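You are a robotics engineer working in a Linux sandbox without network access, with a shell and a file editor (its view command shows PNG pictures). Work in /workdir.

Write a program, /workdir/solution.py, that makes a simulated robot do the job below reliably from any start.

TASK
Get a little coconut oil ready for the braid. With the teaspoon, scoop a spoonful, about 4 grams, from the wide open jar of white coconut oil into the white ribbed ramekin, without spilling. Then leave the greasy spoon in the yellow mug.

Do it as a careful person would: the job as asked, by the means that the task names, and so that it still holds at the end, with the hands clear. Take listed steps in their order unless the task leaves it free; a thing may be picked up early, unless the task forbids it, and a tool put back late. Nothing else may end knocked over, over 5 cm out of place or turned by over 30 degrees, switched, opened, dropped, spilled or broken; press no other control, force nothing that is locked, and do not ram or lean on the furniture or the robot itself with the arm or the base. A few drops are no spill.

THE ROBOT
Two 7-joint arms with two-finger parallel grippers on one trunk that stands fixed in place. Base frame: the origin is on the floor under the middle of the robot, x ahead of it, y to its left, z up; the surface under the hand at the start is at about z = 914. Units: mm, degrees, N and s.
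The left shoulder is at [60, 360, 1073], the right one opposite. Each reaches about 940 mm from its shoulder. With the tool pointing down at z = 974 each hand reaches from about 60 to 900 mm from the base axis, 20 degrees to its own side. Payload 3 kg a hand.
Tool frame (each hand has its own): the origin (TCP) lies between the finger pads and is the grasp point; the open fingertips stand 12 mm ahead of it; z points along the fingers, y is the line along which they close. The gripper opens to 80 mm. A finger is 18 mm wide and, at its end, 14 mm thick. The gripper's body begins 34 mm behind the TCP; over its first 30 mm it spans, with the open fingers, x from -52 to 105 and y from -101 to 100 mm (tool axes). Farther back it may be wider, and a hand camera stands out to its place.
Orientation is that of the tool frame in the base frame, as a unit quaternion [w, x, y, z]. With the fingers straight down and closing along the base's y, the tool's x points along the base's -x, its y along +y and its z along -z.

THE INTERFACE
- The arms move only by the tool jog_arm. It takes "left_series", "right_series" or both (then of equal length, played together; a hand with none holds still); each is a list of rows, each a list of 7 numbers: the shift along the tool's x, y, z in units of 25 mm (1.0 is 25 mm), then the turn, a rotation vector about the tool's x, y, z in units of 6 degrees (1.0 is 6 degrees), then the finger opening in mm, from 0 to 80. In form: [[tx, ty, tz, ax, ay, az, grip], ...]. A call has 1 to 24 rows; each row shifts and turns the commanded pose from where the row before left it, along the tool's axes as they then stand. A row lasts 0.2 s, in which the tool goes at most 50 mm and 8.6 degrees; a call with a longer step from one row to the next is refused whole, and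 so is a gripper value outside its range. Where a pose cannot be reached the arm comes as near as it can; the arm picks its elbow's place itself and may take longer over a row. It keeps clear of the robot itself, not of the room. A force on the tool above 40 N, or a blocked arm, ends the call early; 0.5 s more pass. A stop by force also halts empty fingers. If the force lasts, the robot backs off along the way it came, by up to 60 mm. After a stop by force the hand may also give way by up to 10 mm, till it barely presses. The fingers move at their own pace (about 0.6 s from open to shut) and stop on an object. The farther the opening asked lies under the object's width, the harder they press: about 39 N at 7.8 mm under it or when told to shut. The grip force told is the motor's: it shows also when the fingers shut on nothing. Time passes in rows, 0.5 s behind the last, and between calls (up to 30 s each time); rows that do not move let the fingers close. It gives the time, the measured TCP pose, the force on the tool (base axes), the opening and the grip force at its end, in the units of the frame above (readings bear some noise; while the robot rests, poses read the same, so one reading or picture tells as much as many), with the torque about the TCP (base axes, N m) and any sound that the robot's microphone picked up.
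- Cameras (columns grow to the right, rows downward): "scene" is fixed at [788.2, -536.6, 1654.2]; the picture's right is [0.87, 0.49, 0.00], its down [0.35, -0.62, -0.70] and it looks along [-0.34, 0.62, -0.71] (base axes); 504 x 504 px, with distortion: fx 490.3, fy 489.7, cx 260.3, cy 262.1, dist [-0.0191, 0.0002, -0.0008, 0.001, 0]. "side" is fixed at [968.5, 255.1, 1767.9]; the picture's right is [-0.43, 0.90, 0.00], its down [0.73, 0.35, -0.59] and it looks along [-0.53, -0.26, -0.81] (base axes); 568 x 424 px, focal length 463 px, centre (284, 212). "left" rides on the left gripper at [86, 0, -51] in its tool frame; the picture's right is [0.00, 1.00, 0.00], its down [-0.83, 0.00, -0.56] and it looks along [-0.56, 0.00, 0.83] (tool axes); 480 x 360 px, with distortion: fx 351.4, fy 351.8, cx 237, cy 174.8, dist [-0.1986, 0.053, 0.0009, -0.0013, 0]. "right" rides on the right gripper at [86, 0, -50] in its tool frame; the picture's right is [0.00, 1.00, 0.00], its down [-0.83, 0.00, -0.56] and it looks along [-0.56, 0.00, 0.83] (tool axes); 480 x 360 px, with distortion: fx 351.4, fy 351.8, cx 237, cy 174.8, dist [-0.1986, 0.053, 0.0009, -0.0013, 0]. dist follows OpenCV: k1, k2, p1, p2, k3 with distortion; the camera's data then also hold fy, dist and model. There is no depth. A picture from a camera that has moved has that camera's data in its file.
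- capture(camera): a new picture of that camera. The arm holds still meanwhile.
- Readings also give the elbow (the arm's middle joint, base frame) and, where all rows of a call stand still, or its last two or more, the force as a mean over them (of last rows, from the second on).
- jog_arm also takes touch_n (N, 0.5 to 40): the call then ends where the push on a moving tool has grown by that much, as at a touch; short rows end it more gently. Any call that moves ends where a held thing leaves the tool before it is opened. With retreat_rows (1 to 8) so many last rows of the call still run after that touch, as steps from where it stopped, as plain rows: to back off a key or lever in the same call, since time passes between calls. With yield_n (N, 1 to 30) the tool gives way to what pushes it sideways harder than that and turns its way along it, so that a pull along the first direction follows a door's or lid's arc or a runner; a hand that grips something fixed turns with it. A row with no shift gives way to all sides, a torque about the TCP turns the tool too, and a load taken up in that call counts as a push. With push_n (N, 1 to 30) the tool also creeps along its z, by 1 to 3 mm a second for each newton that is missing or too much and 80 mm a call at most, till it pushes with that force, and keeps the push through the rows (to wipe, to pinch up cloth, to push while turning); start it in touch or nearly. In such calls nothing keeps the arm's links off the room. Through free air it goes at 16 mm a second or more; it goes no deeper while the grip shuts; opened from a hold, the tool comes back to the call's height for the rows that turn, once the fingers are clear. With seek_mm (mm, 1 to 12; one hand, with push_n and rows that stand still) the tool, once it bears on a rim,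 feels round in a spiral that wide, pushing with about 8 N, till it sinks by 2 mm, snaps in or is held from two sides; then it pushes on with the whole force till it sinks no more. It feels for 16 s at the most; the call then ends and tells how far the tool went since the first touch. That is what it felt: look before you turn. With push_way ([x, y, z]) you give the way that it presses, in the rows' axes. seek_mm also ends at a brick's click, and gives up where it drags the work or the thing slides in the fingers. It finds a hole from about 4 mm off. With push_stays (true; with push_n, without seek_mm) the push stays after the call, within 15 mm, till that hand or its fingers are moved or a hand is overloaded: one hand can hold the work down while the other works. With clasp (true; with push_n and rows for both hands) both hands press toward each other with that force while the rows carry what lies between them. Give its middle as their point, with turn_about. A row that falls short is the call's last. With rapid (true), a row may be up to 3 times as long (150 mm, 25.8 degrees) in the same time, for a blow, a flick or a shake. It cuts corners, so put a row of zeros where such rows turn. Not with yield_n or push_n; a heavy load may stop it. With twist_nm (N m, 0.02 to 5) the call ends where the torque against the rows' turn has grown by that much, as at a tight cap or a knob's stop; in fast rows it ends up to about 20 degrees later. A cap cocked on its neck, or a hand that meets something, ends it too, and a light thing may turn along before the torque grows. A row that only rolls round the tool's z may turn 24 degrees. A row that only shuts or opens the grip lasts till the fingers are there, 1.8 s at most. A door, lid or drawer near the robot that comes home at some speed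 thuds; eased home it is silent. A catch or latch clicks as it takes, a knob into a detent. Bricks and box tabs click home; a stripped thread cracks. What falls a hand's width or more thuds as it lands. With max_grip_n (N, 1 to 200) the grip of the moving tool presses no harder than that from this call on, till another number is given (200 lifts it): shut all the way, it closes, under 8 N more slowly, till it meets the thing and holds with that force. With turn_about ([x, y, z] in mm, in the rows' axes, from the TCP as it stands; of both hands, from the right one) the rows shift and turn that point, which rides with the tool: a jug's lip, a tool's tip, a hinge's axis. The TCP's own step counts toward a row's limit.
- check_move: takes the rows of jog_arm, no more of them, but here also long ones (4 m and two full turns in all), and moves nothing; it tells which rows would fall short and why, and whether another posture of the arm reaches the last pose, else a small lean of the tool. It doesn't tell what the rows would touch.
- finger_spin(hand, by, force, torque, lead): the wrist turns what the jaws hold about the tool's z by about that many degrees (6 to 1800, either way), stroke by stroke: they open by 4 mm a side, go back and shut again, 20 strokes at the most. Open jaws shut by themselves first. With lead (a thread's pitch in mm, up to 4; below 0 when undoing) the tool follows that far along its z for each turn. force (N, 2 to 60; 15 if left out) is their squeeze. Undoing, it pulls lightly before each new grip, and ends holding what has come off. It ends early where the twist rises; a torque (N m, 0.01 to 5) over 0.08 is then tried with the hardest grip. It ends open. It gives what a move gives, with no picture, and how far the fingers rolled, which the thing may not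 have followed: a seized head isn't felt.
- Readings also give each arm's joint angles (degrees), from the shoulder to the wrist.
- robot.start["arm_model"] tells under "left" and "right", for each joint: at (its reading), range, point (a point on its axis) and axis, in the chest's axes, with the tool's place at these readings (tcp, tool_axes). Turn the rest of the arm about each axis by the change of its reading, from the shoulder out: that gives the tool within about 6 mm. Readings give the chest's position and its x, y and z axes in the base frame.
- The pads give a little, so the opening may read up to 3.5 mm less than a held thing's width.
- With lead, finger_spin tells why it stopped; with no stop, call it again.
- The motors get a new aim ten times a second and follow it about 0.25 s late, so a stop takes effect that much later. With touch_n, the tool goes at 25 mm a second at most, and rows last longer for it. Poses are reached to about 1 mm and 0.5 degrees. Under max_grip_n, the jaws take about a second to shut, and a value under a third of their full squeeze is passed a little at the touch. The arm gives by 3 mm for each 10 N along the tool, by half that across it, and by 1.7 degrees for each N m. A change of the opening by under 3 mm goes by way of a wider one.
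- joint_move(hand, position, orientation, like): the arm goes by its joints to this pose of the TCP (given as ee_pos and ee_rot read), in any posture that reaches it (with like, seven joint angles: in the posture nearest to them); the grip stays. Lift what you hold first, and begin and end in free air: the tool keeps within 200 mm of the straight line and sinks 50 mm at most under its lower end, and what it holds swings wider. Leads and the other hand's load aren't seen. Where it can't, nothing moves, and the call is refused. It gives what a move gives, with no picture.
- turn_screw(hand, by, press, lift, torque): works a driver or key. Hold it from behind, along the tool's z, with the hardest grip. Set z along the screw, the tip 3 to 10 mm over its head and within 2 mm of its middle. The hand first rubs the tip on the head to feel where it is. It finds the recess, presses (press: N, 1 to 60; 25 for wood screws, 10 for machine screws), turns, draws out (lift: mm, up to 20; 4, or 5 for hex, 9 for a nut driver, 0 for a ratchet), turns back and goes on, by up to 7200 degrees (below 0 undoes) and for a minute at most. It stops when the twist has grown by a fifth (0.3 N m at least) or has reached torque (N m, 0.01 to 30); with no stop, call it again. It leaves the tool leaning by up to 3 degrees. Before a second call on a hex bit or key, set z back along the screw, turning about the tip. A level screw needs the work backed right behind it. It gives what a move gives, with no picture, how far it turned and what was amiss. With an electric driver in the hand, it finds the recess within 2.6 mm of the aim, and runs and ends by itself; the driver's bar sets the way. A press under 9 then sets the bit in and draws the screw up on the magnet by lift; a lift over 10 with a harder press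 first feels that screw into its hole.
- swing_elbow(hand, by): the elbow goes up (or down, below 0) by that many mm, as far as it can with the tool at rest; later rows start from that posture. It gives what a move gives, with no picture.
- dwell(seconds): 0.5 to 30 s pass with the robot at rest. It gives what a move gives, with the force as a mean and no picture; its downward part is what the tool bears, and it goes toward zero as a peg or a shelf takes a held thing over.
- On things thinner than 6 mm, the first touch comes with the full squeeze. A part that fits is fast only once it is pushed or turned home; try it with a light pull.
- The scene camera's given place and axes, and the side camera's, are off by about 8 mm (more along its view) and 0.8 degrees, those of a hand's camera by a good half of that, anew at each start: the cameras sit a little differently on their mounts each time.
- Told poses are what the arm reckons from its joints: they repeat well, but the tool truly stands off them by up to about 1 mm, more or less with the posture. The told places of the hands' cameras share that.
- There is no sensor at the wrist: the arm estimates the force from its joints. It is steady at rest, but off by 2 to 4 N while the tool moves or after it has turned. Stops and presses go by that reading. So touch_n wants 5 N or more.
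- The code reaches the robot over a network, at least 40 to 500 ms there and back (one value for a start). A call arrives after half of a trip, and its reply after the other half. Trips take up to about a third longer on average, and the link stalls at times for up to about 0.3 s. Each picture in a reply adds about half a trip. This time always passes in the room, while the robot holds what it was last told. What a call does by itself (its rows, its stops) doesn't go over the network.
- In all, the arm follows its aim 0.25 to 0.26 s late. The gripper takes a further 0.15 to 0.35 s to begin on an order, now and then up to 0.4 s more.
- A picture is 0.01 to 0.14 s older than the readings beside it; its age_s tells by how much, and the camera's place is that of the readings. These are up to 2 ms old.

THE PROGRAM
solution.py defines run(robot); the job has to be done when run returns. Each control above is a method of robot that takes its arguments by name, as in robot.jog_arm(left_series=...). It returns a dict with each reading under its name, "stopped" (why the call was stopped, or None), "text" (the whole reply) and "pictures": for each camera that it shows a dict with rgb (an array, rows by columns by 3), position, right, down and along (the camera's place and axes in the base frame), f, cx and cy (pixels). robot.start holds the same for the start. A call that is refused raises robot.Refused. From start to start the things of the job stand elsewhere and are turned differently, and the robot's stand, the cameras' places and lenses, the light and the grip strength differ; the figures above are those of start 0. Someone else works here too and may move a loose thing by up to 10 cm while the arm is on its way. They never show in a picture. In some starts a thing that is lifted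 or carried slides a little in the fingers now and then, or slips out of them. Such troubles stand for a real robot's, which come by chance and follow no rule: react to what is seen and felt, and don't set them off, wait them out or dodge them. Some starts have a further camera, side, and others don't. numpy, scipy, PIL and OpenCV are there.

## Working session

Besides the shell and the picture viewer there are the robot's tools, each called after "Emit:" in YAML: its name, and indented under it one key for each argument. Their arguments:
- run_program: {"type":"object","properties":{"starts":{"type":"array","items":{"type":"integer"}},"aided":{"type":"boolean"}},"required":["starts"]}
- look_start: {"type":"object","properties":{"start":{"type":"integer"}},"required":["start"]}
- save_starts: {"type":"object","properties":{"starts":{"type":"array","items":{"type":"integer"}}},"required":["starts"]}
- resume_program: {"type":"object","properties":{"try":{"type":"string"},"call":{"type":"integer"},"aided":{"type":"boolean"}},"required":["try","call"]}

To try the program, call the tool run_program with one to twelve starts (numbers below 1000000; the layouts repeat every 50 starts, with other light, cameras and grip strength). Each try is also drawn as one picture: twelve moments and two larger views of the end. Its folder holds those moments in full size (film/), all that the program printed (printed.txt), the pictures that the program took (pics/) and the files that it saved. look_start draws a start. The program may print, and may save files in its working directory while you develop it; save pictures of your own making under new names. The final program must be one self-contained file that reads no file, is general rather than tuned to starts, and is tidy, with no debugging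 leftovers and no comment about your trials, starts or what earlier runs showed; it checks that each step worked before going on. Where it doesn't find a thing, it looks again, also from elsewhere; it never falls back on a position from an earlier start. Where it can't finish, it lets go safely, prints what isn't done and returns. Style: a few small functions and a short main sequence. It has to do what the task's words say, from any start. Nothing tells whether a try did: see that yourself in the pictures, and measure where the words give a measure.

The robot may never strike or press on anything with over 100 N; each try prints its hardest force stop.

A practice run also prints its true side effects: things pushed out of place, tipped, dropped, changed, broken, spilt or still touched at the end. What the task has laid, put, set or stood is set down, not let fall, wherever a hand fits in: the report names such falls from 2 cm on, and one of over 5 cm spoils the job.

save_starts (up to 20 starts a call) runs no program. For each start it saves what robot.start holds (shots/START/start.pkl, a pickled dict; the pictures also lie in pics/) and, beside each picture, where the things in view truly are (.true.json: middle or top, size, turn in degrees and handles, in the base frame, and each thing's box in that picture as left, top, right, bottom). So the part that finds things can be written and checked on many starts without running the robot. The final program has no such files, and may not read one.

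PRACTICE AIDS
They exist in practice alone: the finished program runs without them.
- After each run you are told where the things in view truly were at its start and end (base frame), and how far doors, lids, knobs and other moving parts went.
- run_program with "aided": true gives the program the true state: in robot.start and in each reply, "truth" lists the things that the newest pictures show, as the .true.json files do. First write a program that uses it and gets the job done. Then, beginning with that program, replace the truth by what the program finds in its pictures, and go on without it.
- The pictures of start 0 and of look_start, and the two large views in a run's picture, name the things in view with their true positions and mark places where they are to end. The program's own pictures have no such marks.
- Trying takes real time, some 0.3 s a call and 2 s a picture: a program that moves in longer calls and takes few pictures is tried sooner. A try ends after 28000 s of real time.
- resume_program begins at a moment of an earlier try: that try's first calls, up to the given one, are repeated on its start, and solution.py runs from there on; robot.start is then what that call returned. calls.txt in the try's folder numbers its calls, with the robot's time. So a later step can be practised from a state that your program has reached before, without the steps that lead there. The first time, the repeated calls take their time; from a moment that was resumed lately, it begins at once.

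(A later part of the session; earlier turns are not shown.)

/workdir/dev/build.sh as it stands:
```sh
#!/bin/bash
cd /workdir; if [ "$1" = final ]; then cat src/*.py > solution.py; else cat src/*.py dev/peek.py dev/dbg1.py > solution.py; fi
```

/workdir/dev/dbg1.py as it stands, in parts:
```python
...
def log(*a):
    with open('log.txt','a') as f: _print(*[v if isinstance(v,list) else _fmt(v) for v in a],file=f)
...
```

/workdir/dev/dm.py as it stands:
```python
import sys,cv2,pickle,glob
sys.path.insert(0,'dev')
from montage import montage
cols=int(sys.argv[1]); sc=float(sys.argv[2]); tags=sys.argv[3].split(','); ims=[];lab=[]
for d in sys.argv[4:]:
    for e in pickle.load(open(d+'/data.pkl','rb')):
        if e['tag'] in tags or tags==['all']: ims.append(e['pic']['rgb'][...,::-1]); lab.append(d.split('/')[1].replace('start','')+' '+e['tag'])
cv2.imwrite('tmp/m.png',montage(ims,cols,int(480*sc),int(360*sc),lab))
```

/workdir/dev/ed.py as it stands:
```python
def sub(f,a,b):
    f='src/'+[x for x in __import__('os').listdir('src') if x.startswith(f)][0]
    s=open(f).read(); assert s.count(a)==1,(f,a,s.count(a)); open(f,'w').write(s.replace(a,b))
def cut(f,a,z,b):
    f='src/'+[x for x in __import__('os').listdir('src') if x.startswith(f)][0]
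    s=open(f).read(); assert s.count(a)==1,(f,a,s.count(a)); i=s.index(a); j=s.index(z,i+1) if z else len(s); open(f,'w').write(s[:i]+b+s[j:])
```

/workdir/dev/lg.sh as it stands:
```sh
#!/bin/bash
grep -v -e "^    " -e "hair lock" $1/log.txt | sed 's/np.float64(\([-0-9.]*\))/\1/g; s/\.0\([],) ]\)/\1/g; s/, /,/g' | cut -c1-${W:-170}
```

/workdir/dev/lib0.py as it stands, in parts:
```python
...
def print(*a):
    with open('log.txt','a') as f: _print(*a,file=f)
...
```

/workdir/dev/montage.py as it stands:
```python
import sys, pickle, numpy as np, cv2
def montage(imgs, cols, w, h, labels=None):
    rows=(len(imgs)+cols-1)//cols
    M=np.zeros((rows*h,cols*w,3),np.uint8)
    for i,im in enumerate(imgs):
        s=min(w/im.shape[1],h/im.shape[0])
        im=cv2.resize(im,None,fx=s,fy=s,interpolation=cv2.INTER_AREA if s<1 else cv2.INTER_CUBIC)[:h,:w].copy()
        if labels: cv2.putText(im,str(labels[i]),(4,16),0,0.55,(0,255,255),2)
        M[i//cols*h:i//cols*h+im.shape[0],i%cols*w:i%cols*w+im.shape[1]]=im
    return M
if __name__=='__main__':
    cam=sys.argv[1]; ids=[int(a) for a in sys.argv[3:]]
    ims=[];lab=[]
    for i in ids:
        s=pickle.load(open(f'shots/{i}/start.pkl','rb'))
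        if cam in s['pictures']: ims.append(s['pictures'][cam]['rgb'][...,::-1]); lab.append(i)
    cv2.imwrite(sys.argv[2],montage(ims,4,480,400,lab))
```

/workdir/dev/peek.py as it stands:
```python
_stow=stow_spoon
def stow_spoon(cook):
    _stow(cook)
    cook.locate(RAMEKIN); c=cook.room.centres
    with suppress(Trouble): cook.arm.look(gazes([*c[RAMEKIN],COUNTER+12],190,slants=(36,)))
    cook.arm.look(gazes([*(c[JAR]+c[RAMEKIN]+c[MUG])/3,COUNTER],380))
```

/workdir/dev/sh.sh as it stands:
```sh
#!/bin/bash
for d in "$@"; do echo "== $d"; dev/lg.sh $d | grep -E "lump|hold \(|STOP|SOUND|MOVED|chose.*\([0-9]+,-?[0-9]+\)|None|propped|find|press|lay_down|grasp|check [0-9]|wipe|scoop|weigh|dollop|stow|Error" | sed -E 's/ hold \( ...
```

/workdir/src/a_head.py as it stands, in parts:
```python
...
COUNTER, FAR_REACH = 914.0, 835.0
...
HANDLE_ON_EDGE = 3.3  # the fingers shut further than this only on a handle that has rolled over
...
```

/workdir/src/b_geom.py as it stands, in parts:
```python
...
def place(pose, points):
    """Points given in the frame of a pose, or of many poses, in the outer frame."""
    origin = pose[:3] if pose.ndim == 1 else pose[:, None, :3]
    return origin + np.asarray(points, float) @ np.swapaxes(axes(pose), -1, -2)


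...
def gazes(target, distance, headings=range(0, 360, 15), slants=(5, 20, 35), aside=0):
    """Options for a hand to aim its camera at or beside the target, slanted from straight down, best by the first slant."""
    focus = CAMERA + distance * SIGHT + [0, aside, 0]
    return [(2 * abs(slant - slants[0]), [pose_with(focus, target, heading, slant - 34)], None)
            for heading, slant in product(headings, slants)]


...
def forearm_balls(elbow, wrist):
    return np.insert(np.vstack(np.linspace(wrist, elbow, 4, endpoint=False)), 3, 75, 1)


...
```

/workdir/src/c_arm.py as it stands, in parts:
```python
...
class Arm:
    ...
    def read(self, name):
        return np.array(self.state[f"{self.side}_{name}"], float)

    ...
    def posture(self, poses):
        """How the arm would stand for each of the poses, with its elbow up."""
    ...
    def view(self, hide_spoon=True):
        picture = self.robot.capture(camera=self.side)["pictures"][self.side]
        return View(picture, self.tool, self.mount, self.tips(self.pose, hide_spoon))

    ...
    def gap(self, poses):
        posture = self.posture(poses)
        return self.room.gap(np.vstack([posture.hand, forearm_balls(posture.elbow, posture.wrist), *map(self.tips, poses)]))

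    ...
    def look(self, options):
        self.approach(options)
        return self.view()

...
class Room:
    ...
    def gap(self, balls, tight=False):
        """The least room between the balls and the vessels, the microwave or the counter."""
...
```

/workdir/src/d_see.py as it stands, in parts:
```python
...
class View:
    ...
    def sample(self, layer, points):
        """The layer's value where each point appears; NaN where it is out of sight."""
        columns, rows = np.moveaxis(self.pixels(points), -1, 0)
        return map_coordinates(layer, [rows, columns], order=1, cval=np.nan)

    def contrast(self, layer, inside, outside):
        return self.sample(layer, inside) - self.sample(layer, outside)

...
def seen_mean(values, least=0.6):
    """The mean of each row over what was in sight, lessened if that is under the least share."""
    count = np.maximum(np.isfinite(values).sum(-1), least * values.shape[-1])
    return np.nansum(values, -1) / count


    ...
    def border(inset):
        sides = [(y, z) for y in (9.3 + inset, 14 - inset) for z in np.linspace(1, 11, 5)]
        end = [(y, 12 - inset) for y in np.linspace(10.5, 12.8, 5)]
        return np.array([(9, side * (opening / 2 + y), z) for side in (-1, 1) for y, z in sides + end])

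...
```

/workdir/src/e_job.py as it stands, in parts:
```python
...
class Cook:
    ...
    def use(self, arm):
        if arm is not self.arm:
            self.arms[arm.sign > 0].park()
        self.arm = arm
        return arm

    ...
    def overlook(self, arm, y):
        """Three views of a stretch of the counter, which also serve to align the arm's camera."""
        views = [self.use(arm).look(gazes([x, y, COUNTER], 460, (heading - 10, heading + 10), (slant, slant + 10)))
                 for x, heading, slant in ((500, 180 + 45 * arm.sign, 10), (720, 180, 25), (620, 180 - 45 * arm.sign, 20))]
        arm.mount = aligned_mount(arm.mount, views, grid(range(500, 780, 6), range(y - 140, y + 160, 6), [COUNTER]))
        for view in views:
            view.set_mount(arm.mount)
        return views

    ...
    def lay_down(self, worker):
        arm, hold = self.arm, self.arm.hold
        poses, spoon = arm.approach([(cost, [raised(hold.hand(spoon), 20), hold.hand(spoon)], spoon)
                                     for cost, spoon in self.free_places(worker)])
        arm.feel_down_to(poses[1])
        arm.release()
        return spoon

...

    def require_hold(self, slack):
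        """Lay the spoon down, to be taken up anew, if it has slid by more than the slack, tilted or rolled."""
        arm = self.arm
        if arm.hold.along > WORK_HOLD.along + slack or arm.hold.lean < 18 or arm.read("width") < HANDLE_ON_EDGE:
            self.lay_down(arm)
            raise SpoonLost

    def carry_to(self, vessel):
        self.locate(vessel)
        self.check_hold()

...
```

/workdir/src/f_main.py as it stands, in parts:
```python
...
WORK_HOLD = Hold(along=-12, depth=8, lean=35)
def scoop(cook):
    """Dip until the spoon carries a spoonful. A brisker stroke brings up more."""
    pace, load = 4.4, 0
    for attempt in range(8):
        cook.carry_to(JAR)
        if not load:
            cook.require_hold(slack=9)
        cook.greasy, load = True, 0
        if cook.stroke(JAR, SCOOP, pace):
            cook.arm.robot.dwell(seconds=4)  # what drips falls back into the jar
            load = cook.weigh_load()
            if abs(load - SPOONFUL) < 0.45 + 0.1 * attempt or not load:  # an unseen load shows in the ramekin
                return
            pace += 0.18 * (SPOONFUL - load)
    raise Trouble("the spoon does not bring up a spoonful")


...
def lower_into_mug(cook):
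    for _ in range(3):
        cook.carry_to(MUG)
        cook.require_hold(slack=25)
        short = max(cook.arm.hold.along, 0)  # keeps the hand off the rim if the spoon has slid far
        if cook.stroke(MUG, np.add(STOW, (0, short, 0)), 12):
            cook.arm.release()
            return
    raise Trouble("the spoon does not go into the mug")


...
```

Emit:
run_program:
  starts: [11,102,150,55]
  aided: true

```text
start 11: the program ran to its end; ended at 160 s after 77 calls; force stops 0; side effects: none; picture: runs/037_start11/film.png
truly, at the start (base frame, mm): teaspoon middle [665.0, 192.0, 921.0], turned 114.0 degrees; coconut oil jar middle [614.0, -159.0, 954.0], turned 120.0 degrees; oil dish middle [820.0, -18.0, 937.0], turned 76.0 degrees; mug middle [756.0, -227.0, 961.0], turned 44.0 degrees; popcorn key middle [595.0, -348.0, 1092.0], slid to -0.0 (shut 0.0, open 2.0); potato key middle [574.0, -348.0, 1092.0], slid to -0.0 (shut 0.0, open 2.0); pizza key middle [553.0, -348.0, 1092.0], slid to -0.0 (shut 0.0, open 2.0); drink key middle [595.0, -348.0, 1078.0], slid to -0.0 (shut 0.0, open 2.0); plate key middle [574.0, -348.0, 1078.0], slid to -0.0 (shut 0.0, open 2.0); veg key middle [553.0, -348.0, 1078.0], slid to -0.0 (shut 0.0, open 2.0); reheat key middle [595.0, -348.0, 1064.0], slid to -0.0 (shut 0.0, open 2.0); soften key middle [574.0, -348.0, 1064.0], slid to -0.0 (shut 0.0, open 2.0); melt key middle [552.0, -348.0, 1064.0], slid to -0.0 (shut 0.0, open 2.0); ten second key middle [595.0, -348.0, 1050.0], slid to -0.0 (shut 0.0, open 2.0); thirty second key middle [574.0, -348.0, 1050.0], slid to -0.0 (shut 0.0, open 2.0); one minute key middle [552.0, -348.0, 1050.0], slid to -0.0 (shut 0.0, open 2.0)
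truly, at the end (base frame, mm): teaspoon middle [749.0, -250.0, 980.0], turned 122.0 degrees; coconut oil jar middle [614.0, -159.0, 954.0], turned 120.0 degrees; oil dish middle [820.0, -18.0, 937.0], turned 76.0 degrees; mug middle [756.0, -227.0, 961.0], turned 44.0 degrees; pizza key middle [553.0, -348.0, 1092.0], slid to -0.0 (shut 0.0, open 2.0); veg key middle [553.0, -348.0, 1078.0], slid to -0.0 (shut 0.0, open 2.0); potato key middle [574.0, -348.0, 1092.0], slid to -0.0 (shut 0.0, open 2.0); melt key middle [552.0, -348.0, 1064.0], slid to -0.0 (shut 0.0, open 2.0); plate key middle [574.0, -348.0, 1078.0], slid to -0.0 (shut 0.0, open 2.0); one minute key middle [552.0, -348.0, 1050.0], slid to -0.0 (shut 0.0, open 2.0); popcorn key middle [595.0, -348.0, 1092.0], slid to -0.0 (shut 0.0, open 2.0); soften key middle [574.0, -348.0, 1064.0], slid to -0.0 (shut 0.0, open 2.0); drink key middle [595.0, -348.0, 1078.0], slid to -0.0 (shut 0.0, open 2.0); thirty second key middle [574.0, -348.0, 1050.0], slid to -0.0 (shut 0.0, open 2.0); reheat key middle [595.0, -348.0, 1064.0], slid to -0.0 (shut 0.0, open 2.0); ten second key middle [595.0, -348.0, 1050.0], slid to -0.0 (shut 0.0, open 2.0)
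truly, parts that move: popcorn key slides from 0 (shut) to 2 (open) mm: -0 at the start, -0 to -0 on the way, -0 at the end; potato key slides from 0 (shut) to 2 (open) mm: -0 at the start, -0 to -0 on the way, -0 at the end; pizza key slides from 0 (shut) to 2 (open) mm: -0 at the start, -0 to -0 on the way, -0 at the end; drink key slides from 0 (shut) to 2 (open) mm: -0 at the start, -0 to -0 on the way, -0 at the end; plate key slides from 0 (shut) to 2 (open) mm: -0 at the start, -0 to -0 on the way, -0 at the end; veg key slides from 0 (shut) to 2 (open) mm: -0 at the start, -0 to -0 on the way, -0 at the end; reheat key slides from 0 (shut) to 2 (open) mm: -0 at the start, -0 to -0 on the way, -0 at the end; soften key slides from 0 (shut) to 2 (open) mm: -0 at the start, -0 to -0 on the way, -0 at the end
A spoonful of oil is in the ramekin.
The spoon is in the mug.

start 102: the program ran to its end; ended at 182 s after 111 calls; force stops 0; side effects: none; picture: runs/037_start102/film.png
truly, at the start (base frame, mm): teaspoon middle [467.0, 276.0, 921.0], turned 50.0 degrees; coconut oil jar middle [645.0, 59.0, 954.0], turned 109.0 degrees; oil dish middle [628.0, -73.0, 937.0], turned 137.0 degrees; mug middle [654.0, -219.0, 961.0], turned -63.0 degrees; popcorn key middle [545.0, -348.0, 1092.0], slid to -0.0 (shut 0.0, open 2.0); potato key middle [524.0, -348.0, 1092.0], slid to -0.0 (shut 0.0, open 2.0); drink key middle [545.0, -348.0, 1078.0], slid to -0.0 (shut 0.0, open 2.0); pizza key middle [503.0, -348.0, 1092.0], slid to -0.0 (shut 0.0, open 2.0); plate key middle [524.0, -348.0, 1078.0], slid to -0.0 (shut 0.0, open 2.0); reheat key middle [545.0, -348.0, 1064.0], slid to -0.0 (shut 0.0, open 2.0); veg key middle [503.0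, -348.0, 1078.0], slid to -0.0 (shut 0.0, open 2.0); soften key middle [524.0, -348.0, 1064.0], slid to -0.0 (shut 0.0, open 2.0); ten second key middle [545.0, -348.0, 1050.0], slid to -0.0 (shut 0.0, open 2.0); melt key middle [502.0, -348.0, 1064.0], slid to -0.0 (shut 0.0, open 2.0); thirty second key middle [524.0, -348.0, 1050.0], slid to -0.0 (shut 0.0, open 2.0); one minute key middle [502.0, -348.0, 1050.0], slid to -0.0 (shut 0.0, open 2.0)
truly, at the end (base frame, mm): teaspoon middle [633.0, -201.0, 980.0], turned -11.0 degrees; coconut oil jar middle [645.0, 59.0, 954.0], turned 109.0 degrees; oil dish middle [628.0, -73.0, 937.0], turned 137.0 degrees; mug middle [654.0, -219.0, 961.0], turned -63.0 degrees; pizza key middle [503.0, -348.0, 1092.0], slid to -0.0 (shut 0.0, open 2.0); veg key middle [503.0, -348.0, 1078.0], slid to -0.0 (shut 0.0, open 2.0); potato key middle [524.0, -348.0, 1092.0], slid to -0.0 (shut 0.0, open 2.0); melt key middle [502.0, -348.0, 1064.0], slid to -0.0 (shut 0.0, open 2.0); plate key middle [524.0, -348.0, 1078.0], slid to -0.0 (shut 0.0, open 2.0); popcorn key middle [545.0, -348.0, 1092.0], slid to -0.0 (shut 0.0, open 2.0); one minute key middle [502.0, -348.0, 1050.0], slid to -0.0 (shut 0.0, open 2.0); soften key middle [524.0, -348.0, 1064.0], slid to -0.0 (shut 0.0, open 2.0); drink key middle [545.0, -348.0, 1078.0], slid to -0.0 (shut 0.0, open 2.0); thirty second key middle [524.0, -348.0, 1050.0], slid to -0.0 (shut 0.0, open 2.0); reheat key middle [545.0, -348.0, 1064.0], slid to -0.0 (shut 0.0, open 2.0); ten second key middle [545.0, -348.0, 1050.0], slid to -0.0 (shut 0.0, open 2.0)
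truly, parts that move: popcorn key slides from 0 (shut) to 2 (open) mm: -0 at the start, -0 to -0 on the way, -0 at the end; potato key slides from 0 (shut) to 2 (open) mm: -0 at the start, -0 to -0 on the way, -0 at the end; drink key slides from 0 (shut) to 2 (open) mm: -0 at the start, -0 to -0 on the way, -0 at the end; pizza key slides from 0 (shut) to 2 (open) mm: -0 at the start, -0 to -0 on the way, -0 at the end; plate key slides from 0 (shut) to 2 (open) mm: -0 at the start, -0 to -0 on the way, -0 at the end; reheat key slides from 0 (shut) to 2 (open) mm: -0 at the start, -0 to -0 on the way, -0 at the end; veg key slides from 0 (shut) to 2 (open) mm: -0 at the start, -0 to -0 on the way, -0 at the end; soften key slides from 0 (shut) to 2 (open) mm: -0 at the start, -0 to -0 on the way, -0 at the end
A spoonful of oil is in the ramekin.
The spoon is in the mug.

start 150: the program ran to its end; ended at 175 s after 95 calls; force stops 0; side effects: none; picture: runs/037_start150/film.png
truly, at the start (base frame, mm): teaspoon middle [614.0, 263.0, 921.0], turned -166.0 degrees; coconut oil jar middle [437.0, -127.0, 954.0], turned 156.0 degrees; oil dish middle [645.0, -184.0, 937.0], turned 72.0 degrees; mug middle [769.0, -40.0, 961.0], turned -62.0 degrees; drink key middle [545.0, -398.0, 1078.0], slid to -0.0 (shut 0.0, open 2.0); reheat key middle [545.0, -398.0, 1064.0], slid to -0.0 (shut 0.0, open 2.0); ten second key middle [545.0, -398.0, 1050.0], slid to -0.0 (shut 0.0, open 2.0); one key middle [545.0, -398.0, 1030.0], slid to -0.0 (shut 0.0, open 2.0); microwave door middle [750.0, -411.0, 1055.0], turned to -0.0 degrees (shut 0.0, open 100.0); four key middle [544.0, -398.0, 1016.0], slid to -0.0 (shut 0.0, open 2.0); stop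 key middle [544.0, -398.0, 985.0], slid to -0.0 (shut 0.0, open 2.0); door release button middle [523.0, -396.0, 956.0], slid to -0.0 (shut 0.0, open 5.0); microwave middle [709.0, -569.0, 1049.0], turned 180.0 degrees
truly, at the end (base frame, mm): teaspoon middle [762.0, -11.0, 981.0], turned -101.0 degrees; coconut oil jar middle [437.0, -127.0, 954.0], turned 156.0 degrees; oil dish middle [645.0, -184.0, 937.0], turned 72.0 degrees; mug middle [769.0, -40.0, 961.0], turned -62.0 degrees; door release button middle [523.0, -396.0, 956.0], slid to -0.0 (shut 0.0, open 5.0); microwave middle [709.0, -569.0, 1049.0], turned 180.0 degrees
truly, parts that move: drink key slides from 0 (shut) to 2 (open) mm: -0 at the start, -0 to -0 on the way, -0 at the end; reheat key slides from 0 (shut) to 2 (open) mm: -0 at the start, -0 to -0 on the way, -0 at the end; ten second key slides from 0 (shut) to 2 (open) mm: -0 at the start, -0 to -0 on the way, -0 at the end; one key slides from 0 (shut) to 2 (open) mm: -0 at the start, -0 to -0 on the way, -0 at the end; microwave door turns from 0 (shut) to 100 (open) degrees: -0 at the start, -0 to -0 on the way, -0 at the end; four key slides from 0 (shut) to 2 (open) mm: -0 at the start, -0 to -0 on the way, -0 at the end; stop key slides from 0 (shut) to 2 (open) mm: -0 at the start, -0 to -0 on the way, -0 at the end; door release button slides from 0 (shut) to 5 (open) mm: -0 at the start, -0 to -0 on the way, -0 at the end
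A spoonful of oil is in the ramekin.
The spoon is in the mug.

start 55: the program ran to its end; ended at 217 s after 120 calls; force stops 0; side effects: none; picture: runs/037_start55/film.png
truly, at the start (base frame, mm): teaspoon middle [527.0, 153.0, 921.0], turned -129.0 degrees; coconut oil jar middle [495.0, -29.0, 954.0], turned 96.0 degrees; oil dish middle [777.0, -179.0, 937.0], turned -132.0 degrees; mug middle [609.0, -163.0, 961.0], turned -137.0 degrees; pizza key middle [503.0, -398.0, 1092.0], slid to -0.0 (shut 0.0, open 2.0); potato key middle [524.0, -398.0, 1092.0], slid to -0.0 (shut 0.0, open 2.0); popcorn key middle [545.0, -398.0, 1092.0], slid to -0.0 (shut 0.0, open 2.0); veg key middle [503.0, -398.0, 1078.0], slid to -0.0 (shut 0.0, open 2.0); plate key middle [524.0, -398.0, 1078.0], slid to -0.0 (shut 0.0, open 2.0); drink key middle [545.0, -398.0, 1078.0], slid to -0.0 (shut 0.0, open 2.0); melt key middle [503.0, -398.0, 1064.0], slid to -0.0 (shut 0.0, open 2.0); soften key middle [524.0, -398.0, 1064.0], slid to -0.0 (shut 0.0, open 2.0); reheat key middle [545.0, -398.0, 1064.0], slid to -0.0 (shut 0.0, open 2.0); one minute key middle [503.0, -398.0, 1050.0], slid to -0.0 (shut 0.0, open 2.0); thirty second key middle [524.0, -398.0, 1050.0], slid to -0.0 (shut 0.0, open 2.0); ten second key middle [545.0, -398.0, 1050.0], slid to -0.0 (shut 0.0, open 2.0)
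truly, at the end (base frame, mm): teaspoon middle [633.0, -158.0, 980.0], turned 148.0 degrees; coconut oil jar middle [495.0, -29.0, 954.0], turned 96.0 degrees; oil dish middle [777.0, -179.0, 937.0], turned -132.0 degrees; mug middle [609.0, -163.0, 961.0], turned -137.0 degrees; pizza key middle [503.0, -398.0, 1092.0], slid to -0.0 (shut 0.0, open 2.0); veg key middle [503.0, -398.0, 1078.0], slid to -0.0 (shut 0.0, open 2.0); potato key middle [524.0, -398.0, 1092.0], slid to -0.0 (shut 0.0, open 2.0); melt key middle [503.0, -398.0, 1064.0], slid to -0.0 (shut 0.0, open 2.0); plate key middle [524.0, -398.0, 1078.0], slid to -0.0 (shut 0.0, open 2.0); popcorn key middle [545.0, -398.0, 1092.0], slid to -0.0 (shut 0.0, open 2.0); one minute key middle [503.0, -398.0, 1050.0], slid to -0.0 (shut 0.0, open 2.0); soften key middle [524.0, -398.0, 1064.0], slid to -0.0 (shut 0.0, open 2.0); drink key middle [545.0, -398.0, 1078.0], slid to -0.0 (shut 0.0, open 2.0); thirty second key middle [524.0, -398.0, 1050.0], slid to -0.0 (shut 0.0, open 2.0); reheat key middle [545.0, -398.0, 1064.0], slid to -0.0 (shut 0.0, open 2.0); ten second key middle [545.0, -398.0, 1050.0], slid to -0.0 (shut 0.0, open 2.0)
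truly, parts that move: pizza key slides from 0 (shut) to 2 (open) mm: -0 at the start, -0 to -0 on the way, -0 at the end; potato key slides from 0 (shut) to 2 (open) mm: -0 at the start, -0 to -0 on the way, -0 at the end; popcorn key slides from 0 (shut) to 2 (open) mm: -0 at the start, -0 to -0 on the way, -0 at the end; veg key slides from 0 (shut) to 2 (open) mm: -0 at the start, -0 to -0 on the way, -0 at the end; plate key slides from 0 (shut) to 2 (open) mm: -0 at the start, -0 to -0 on the way, -0 at the end; drink key slides from 0 (shut) to 2 (open) mm: -0 at the start, -0 to -0 on the way, -0 at the end; melt key slides from 0 (shut) to 2 (open) mm: -0 at the start, -0 to -0 on the way, -0 at the end; soften key slides from 0 (shut) to 2 (open) mm: -0 at the start, -0 to -0 on the way, -0 at the end
A spoonful of oil is in the ramekin.
The spoon is in the mug.
```

```bash
cd /workdir && dev/sh.sh runs/037*; grep -h swing runs/037*/log.txt | cut -c1-120; python dev/dm.py 4 0.8 stow_spoon runs/037*
```

```text
== runs/037_start102
S0.92 |grasp right@20 |find_spoon@30 S0.92 S0.87 |grasp left@37 |press_level (-12,7.86,35,180)@42 STOP 45 stopped in row 3 (left hand): the force on the tool  |lay_down right@50 |grasp right@56 |scoop@65 h-13/35 (330,0)e0 h-13/37 L11.52(0.67) |wipe@76 h-13/34 L11.54(0.43) (330,0)e103 h-11/32 L0(0.28) |stow_spoon@89 h-11/30 (350,0)e169 P0.62 
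== runs/037_start11
S0.85 |grasp right@20 |scoop@28 h-13/33 (160,0)e64 h-12/33 L12.35(0.66) |wipe@38 h-13/32 L13.33(0.55) (290,16)e142 h-12/28 L0(0.28) |stow_spoon@54 h-12/27 (120,0)e162 P0.53  chose right None effort False  chose right None effort False 
== runs/037_start150
S0.89 |grasp left@21 |lay_down right@29 |grasp right@35 |scoop@45 h-14/35 (150,0)e3 h-14/35 L10.39(0.7) |wipe@55 h-14/33 L9.97(0.52) (340,0)e14 h-14/28 L0(0.36) |stow_spoon@69 h-14/27 (260,0)e80 P0.6 
== runs/037_start55
S0.76 |grasp right@20 |lay_down right@30 |grasp right@37 |scoop@45 h-13/34 (300,0)e0 h-12/31 L10(0.67) h-13/30 (290,0)e0 h-12/28 L9.45(0.65) h-13/26 (280,0)e3 h-12/25 L9.11(0.65) h-13/23 (280,0)e5 h-12/25 L12.21(0.64) |wipe@85 h-12/24 L10.91(0.5) (110,0)e187 h-12/19 L0(0.22) |stow_spoon@98 h-12/19 (150,0)e129 P0.63 
    swing 73 113.2 [294.0, -250.0, 1272.8] [621.0, 73.7, 1011.4] None time_s: 113.2 left_ee_pos: [331.2, 397.8, 1301.2] 
    swing 85 139.8 [266.9, -301.2, 1318.1] [595.9, -54.8, 999.2] None time_s: 139.8 left_ee_pos: [331.2, 397.9, 1301.2] 
    swing 87 145.5 [279.9, -306.0, 1308.1] [605.8, -60.8, 1032.0] None time_s: 145.5 left_ee_pos: [331.2, 397.9, 1301.2]
    swing 45 84.6 [312.0, -262.9, 1257.1] [785.6, -8.8, 1033.0] None time_s: 84.6 left_ee_pos: [330.0, 398.3, 1300.5] le
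    swing 48 93.0 [334.9, -264.0, 1222.1] [792.9, 7.5, 990.9] None time_s: 93.0 left_ee_pos: [329.9, 398.4, 1300.5] left
    swing 50 98.9 [345.0, -295.1, 1219.1] [787.4, 8.1, 996.9] None time_s: 98.9 left_ee_pos: [329.9, 398.3, 1300.5] left
    swing 52 104.9 [340.1, -289.1, 1226.2] [790.6, -3.5, 1030.0] None time_s: 104.9 left_ee_pos: [329.9, 398.5, 1300.4] 
    swing 42 76.5 [306.9, -270.2, 1265.9] [555.4, 71.1, 930.6] None time_s: 76.5 left_ee_pos: [328.9, 398.4, 1301.3] lef
    swing 44 79.1 [294.0, -249.0, 1272.1] [555.4, 71.2, 930.5] None time_s: 79.1 left_ee_pos: [329.0, 398.3, 1301.3] lef
    swing 63 119.0 [212.1, -340.1, 1361.1] [609.8, -171.3, 994.5] None time_s: 119.0 left_ee_pos: [328.9, 398.4, 1301.3]
    swing 65 124.8 [273.2, -354.0, 1321.0] [608.3, -170.6, 1000.0] None time_s: 124.8 left_ee_pos: [329.0, 398.4, 1301.3
    swing 67 130.5 [292.0, -357.0, 1303.0] [619.7, -174.7, 1033.2] None time_s: 130.5 left_ee_pos: [328.9, 398.4, 1301.3
    swing 76 148.3 [303.0, -297.0, 1282.0] [765.8, 2.9, 1116.2] None time_s: 148.3 left_ee_pos: [328.9, 398.5, 1301.2] l
    swing 78 151.8 [316.0, -302.1, 1267.9] [762.3, -14.7, 1006.2] None time_s: 151.8 left_ee_pos: [328.9, 398.4, 1301.3]
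    swing 80 154.0 [316.0, -302.1, 1267.9] [762.3, -14.8, 1006.2] None time_s: 154.0 left_ee_pos: [328.9, 398.4, 1301.3]
    swing 83 156.9 [298.9, -309.9, 1289.9] [759.5, -28.7, 1076.9] None time_s: 156.9 left_ee_pos: [328.9, 398.4, 1301.3]
    swing 27 48.0 [260.2, -202.1, 1276.9] [532.5, 160.7, 928.2] None time_s: 48.0 left_ee_pos: [329.8, 399.5, 1301.2] le
    swing 29 50.1 [259.9, -203.0, 1278.1] [532.6, 160.5, 927.8] None time_s: 50.1 left_ee_pos: [329.7, 399.5, 1301.2] le
    swing 34 56.6 [257.1, -222.1, 1293.0] [534.8, 130.4, 928.0] None time_s: 56.6 left_ee_pos: [329.6, 399.6, 1301.2] le
    swing 36 58.9 [258.0, -222.1, 1292.9] [534.8, 130.3, 928.0] None time_s: 58.9 left_ee_pos: [329.6, 399.5, 1301.2] le
```

View /workdir/tmp/m.png

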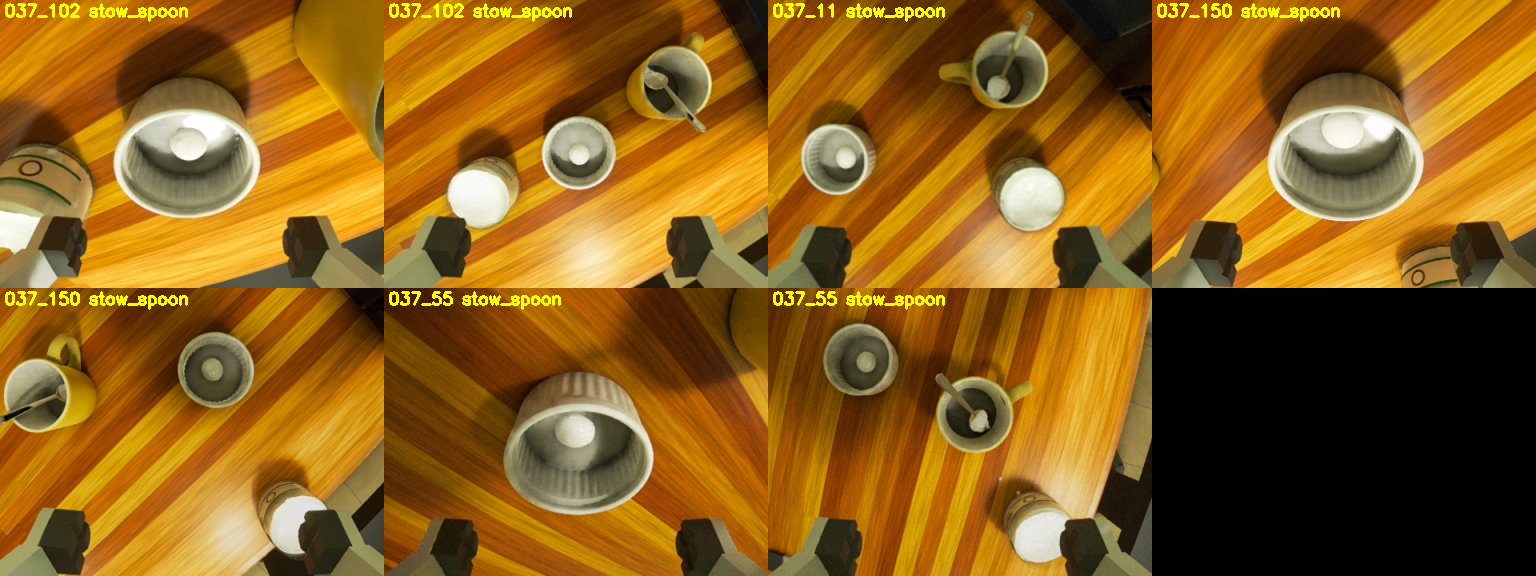

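```bash
cd /workdir && grep -H MOVED runs/*/log.txt | cut -c1-130 | awk -F: '{c[$1]++; if (c[$1]<=2) print}' | head -20; ls runs/037_start55; cat runs/037_start55/printed.txt; awk 'length>110' src/*.py | wc -l;  awk 'length>120' src/*.py
```

```text
runs/034_start101/log.txt:MOVED hair lock [810.0, 656.0, 1222.0] [810.0, 667.0, 1218.0]
runs/034_start101/log.txt:MOVED hair lock [810.0, 667.0, 1218.0] [810.0, 678.0, 1214.0]
calls.txt
data.pkl
film
film.png
log.txt
pics
printed.txt
solution.py
A spoonful of oil is in the ramekin.
The spoon is in the mug.
32
    """Options for a hand to aim its camera at or beside the target, slanted from straight down, best by the first slant."""
        return self.room.gap(np.vstack([posture.hand, forearm_balls(posture.elbow, posture.wrist), *map(self.tips, poses)]))
        if elbow[0] > 210 and elbow[1] < upright.elbow[0, 1] - 20 and self.room.gap(forearm_balls(elbow, upright.wrist)) < 90:
        return seen_mean(np.tanh(view.contrast(view.blue, border(0.6) - shifts[:, None], border(-0.6) - shifts[:, None])), 1)
            shades = [view.sample(view.blue, place(pose, middle + share * size * outward + k * way)) for k in (-1, 0, 1)]
                 for x, heading, slant in ((500, 180 + 45 * arm.sign, 10), (720, 180, 25), (620, 180 - 45 * arm.sign, 20))]
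```

```bash
cd /workdir && for d in runs/02[1-9]* runs/03*; do [ -f $d/log.txt ] && python - $d <<'E'
import sys,re
d=sys.argv[1]; L=open(d+'/log.txt').read().split('\n'); pos=[]; 
for l in L:
    if l.startswith('> lay_down') or l.startswith('> scoop') or l.startswith('> find'): pos.append(l[2:8]); break
    m=re.search(r'true \[([-\d.]+), ([-\d.]+), ([-\d.]+)\]',l)
    if m:
        p=tuple(float(x) for x in m.groups())
        if not pos or p!=pos[-1]: pos.append(p)
if len(pos)>2: print(d,pos)
E
done
```

```text
runs/021_start12 [(654.0, 305.0, 921.0), (593.0, 301.0, 921.0), 'lay_do']
runs/021_start8 [(565.0, 269.0, 921.0), (513.0, 280.0, 921.0), 'lay_do']
runs/022_start5 [(527.0, 153.0, 921.0), (488.0, 69.0, 921.0), 'find_s']
runs/022_start8 [(565.0, 269.0, 921.0), (539.0, 207.0, 921.0), 'find_s']
runs/023_start4 [(552.0, 371.0, 921.0), (585.0, 447.0, 921.0), 'find_s']
runs/023_start9 [(581.0, 320.0, 921.0), (415.0, -173.0, 1057.0), (396.0, -154.0, 1065.0), (407.0, -161.0, 1031.0), (399.0, -157.0, 1069.0), (423.0, -171.0, 1085.0)]
runs/024_start59 [(581.0, 320.0, 921.0), (420.0, -169.0, 1057.0), (407.0, -161.0, 1030.0), (525.0, 171.0, 1012.0), (500.0, 185.0, 992.0), (421.0, -169.0, 1057.0), (405.0, -162.0, 1031.0), (521.0, 221.0, 1019.0), (493.0, 239.0, 993.0), (414.0, -165.0, 1059.0), (412.0, -156.0, 1032.0), (528.0, 277.0, 1016.0), (507.0, 292.0, 1000.0), (415.0, -152.0, 1061.0), (434.0, -175.0, 1030.0)]
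runs/029_start11 [(665.0, 192.0, 921.0), (732.0, 147.0, 921.0), 'find_s']
runs/029_start13 [(573.0, 348.0, 921.0), (609.0, 374.0, 921.0), 'find_s']
runs/031_start115 [(471.0, 77.0, 921.0), (410.0, 21.0, 921.0), 'find_s']
runs/031_start15 [(471.0, 77.0, 921.0), (431.0, 42.0, 921.0), 'find_s']
runs/034_start101 [(577.0, 419.0, 921.0), (550.0, 479.0, 921.0), 'find_s']
runs/034_start102 [(467.0, 276.0, 921.0), (486.0, 214.0, 921.0), 'find_s']
runs/035_start118 [(560.0, 379.0, 921.0), (520.0, -59.0, 1058.0), (501.0, -46.0, 1028.0), (622.0, -119.0, 1024.0), (603.0, -108.0, 998.0), (527.0, -56.0, 1060.0), (504.0, -41.0, 1029.0), (635.0, -34.0, 1025.0), (610.0, -35.0, 999.0), (523.0, -61.0, 1058.0), (502.0, -48.0, 1029.0), (621.0, 41.0, 1026.0), (619.0, 69.0, 999.0), (532.0, -53.0, 1060.0), (516.0, -27.0, 1030.0), (559.0, 59.0, 1027.0), (548.0, 79.0, 998.0), (529.0, -49.0, 1062.0), (516.0, -27.0, 1030.0), (489.0, 59.0, 1028.0), (463.0, 62.0, 998.0), (521.0, -58.0, 1064.0), (503.0, -51.0, 1030.0), (551.0, 122.0, 1030.0), (533.0, 132.0, 1000.0), (319.0, -401.0, 1288.0)]
runs/035_start68 [(560.0, 379.0, 921.0), (518.0, -56.0, 1058.0), (501.0, -48.0, 1028.0), (624.0, -115.0, 1023.0), (602.0, -108.0, 997.0), (526.0, -56.0, 1057.0), (509.0, -33.0, 1029.0), (636.0, -34.0, 1026.0), (613.0, -28.0, 999.0), (521.0, -59.0, 1061.0), (501.0, -49.0, 1029.0), (621.0, 41.0, 1026.0), (607.0, 58.0, 1000.0), (527.0, -57.0, 1060.0), (504.0, -37.0, 1030.0), (550.0, 51.0, 1028.0), (539.0, 59.0, 1046.0), (521.0, -56.0, 1062.0), (502.0, -50.0, 1031.0), (481.0, 51.0, 1027.0), (462.0, 62.0, 1000.0), (525.0, -61.0, 1063.0), (502.0, -49.0, 1030.0), (551.0, 121.0, 1026.0), (533.0, 132.0, 998.0), (319.0, -402.0, 1287.0)]
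runs/036_start102 [(592.0, -52.0, 1003.0), (599.0, -63.0, 1022.0), (591.0, -52.0, 1004.0), (592.0, -51.0, 1002.0), (573.0, -111.0, 1025.0)]
```

```bash
cd /workdir && cat > /tmp/e.py <<'E'
exec(open('dev/ed.py').read())
cut('e','    def require_hold','    def carry_to','''    def require_hold(self, slide, tilt):
        """Lay the spoon down, to be taken up anew, if it has slid or tilted by more than this, or has rolled."""
        arm, hold = self.arm, self.arm.hold
        shifted = hold.along > WORK_HOLD.along + slide or hold.lean < WORK_HOLD.lean - tilt
        if shifted or arm.read("width") < HANDLE_ON_EDGE:
            self.lay_down(arm)
            raise SpoonLost

''')
sub('f','require_hold(slack=9)','require_hold(slide=9, tilt=15)')
sub('f','require_hold(slack=25)','require_hold(slide=25, tilt=27)')
sub('b','''    """Options for a hand to aim its camera at or beside the target, slanted from straight down, best by the first slant."""''',
 '''    """Options for a hand to aim its camera at or beside the target. Of the slants, the first is best."""''')
sub('c','''        return self.room.gap(np.vstack([posture.hand, forearm_balls(posture.elbow, posture.wrist), *map(self.tips, poses)]))''',
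'''        forearm = forearm_balls(posture.elbow, posture.wrist)
        return self.room.gap(np.vstack([posture.hand, forearm, *map(self.tips, poses)]))''')
sub('c','''        if elbow[0] > 210 and elbow[1] < upright.elbow[0, 1] - 20 and self.room.gap(forearm_balls(elbow, upright.wrist)) < 90:''',
'''        drifted = elbow[0] > 210 and elbow[1] < upright.elbow[0, 1] - 20
        if drifted and self.room.gap(forearm_balls(elbow, upright.wrist)) < 90:''')
sub('d','''        return seen_mean(np.tanh(view.contrast(view.blue, border(0.6) - shifts[:, None], border(-0.6) - shifts[:, None])), 1)''',
'''        inside, outside = (border(inset) - shifts[:, None] for inset in (0.6, -0.6))
        return seen_mean(np.tanh(view.contrast(view.blue, inside, outside)), 1)''')
sub('d','''            shades = [view.sample(view.blue, place(pose, middle + share * size * outward + k * way)) for k in (-1, 0, 1)]''',
'''            ring = middle + share * size * outward
            shades = [view.sample(view.blue, place(pose, ring + k * way)) for k in (-1, 0, 1)]''')
sub('e','''        views = [self.use(arm).look(gazes([x, y, COUNTER], 460, (heading - 10, heading + 10), (slant, slant + 10)))
                 for x, heading, slant in ((500, 180 + 45 * arm.sign, 10), (720, 180, 25), (620, 180 - 45 * arm.sign, 20))]''',
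'''        aims = (500, 180 + 45 * arm.sign, 10), (720, 180, 25), (620, 180 - 45 * arm.sign, 20)
        views = [self.use(arm).look(gazes([x, y, COUNTER], 460, (heading - 10, heading + 10), (slant, slant + 10)))
                 for x, heading, slant in aims]''')
E
python /tmp/e.py && dev/build.sh && python dev/mock.py n 0 2>&1 | tail -3
```

```text
A spoonful of oil is in the ramekin.
The spoon is in the mug.
0 gL lL gR  right gap 9 fore 70 span 690 twist 120 bend 52 t 121
```

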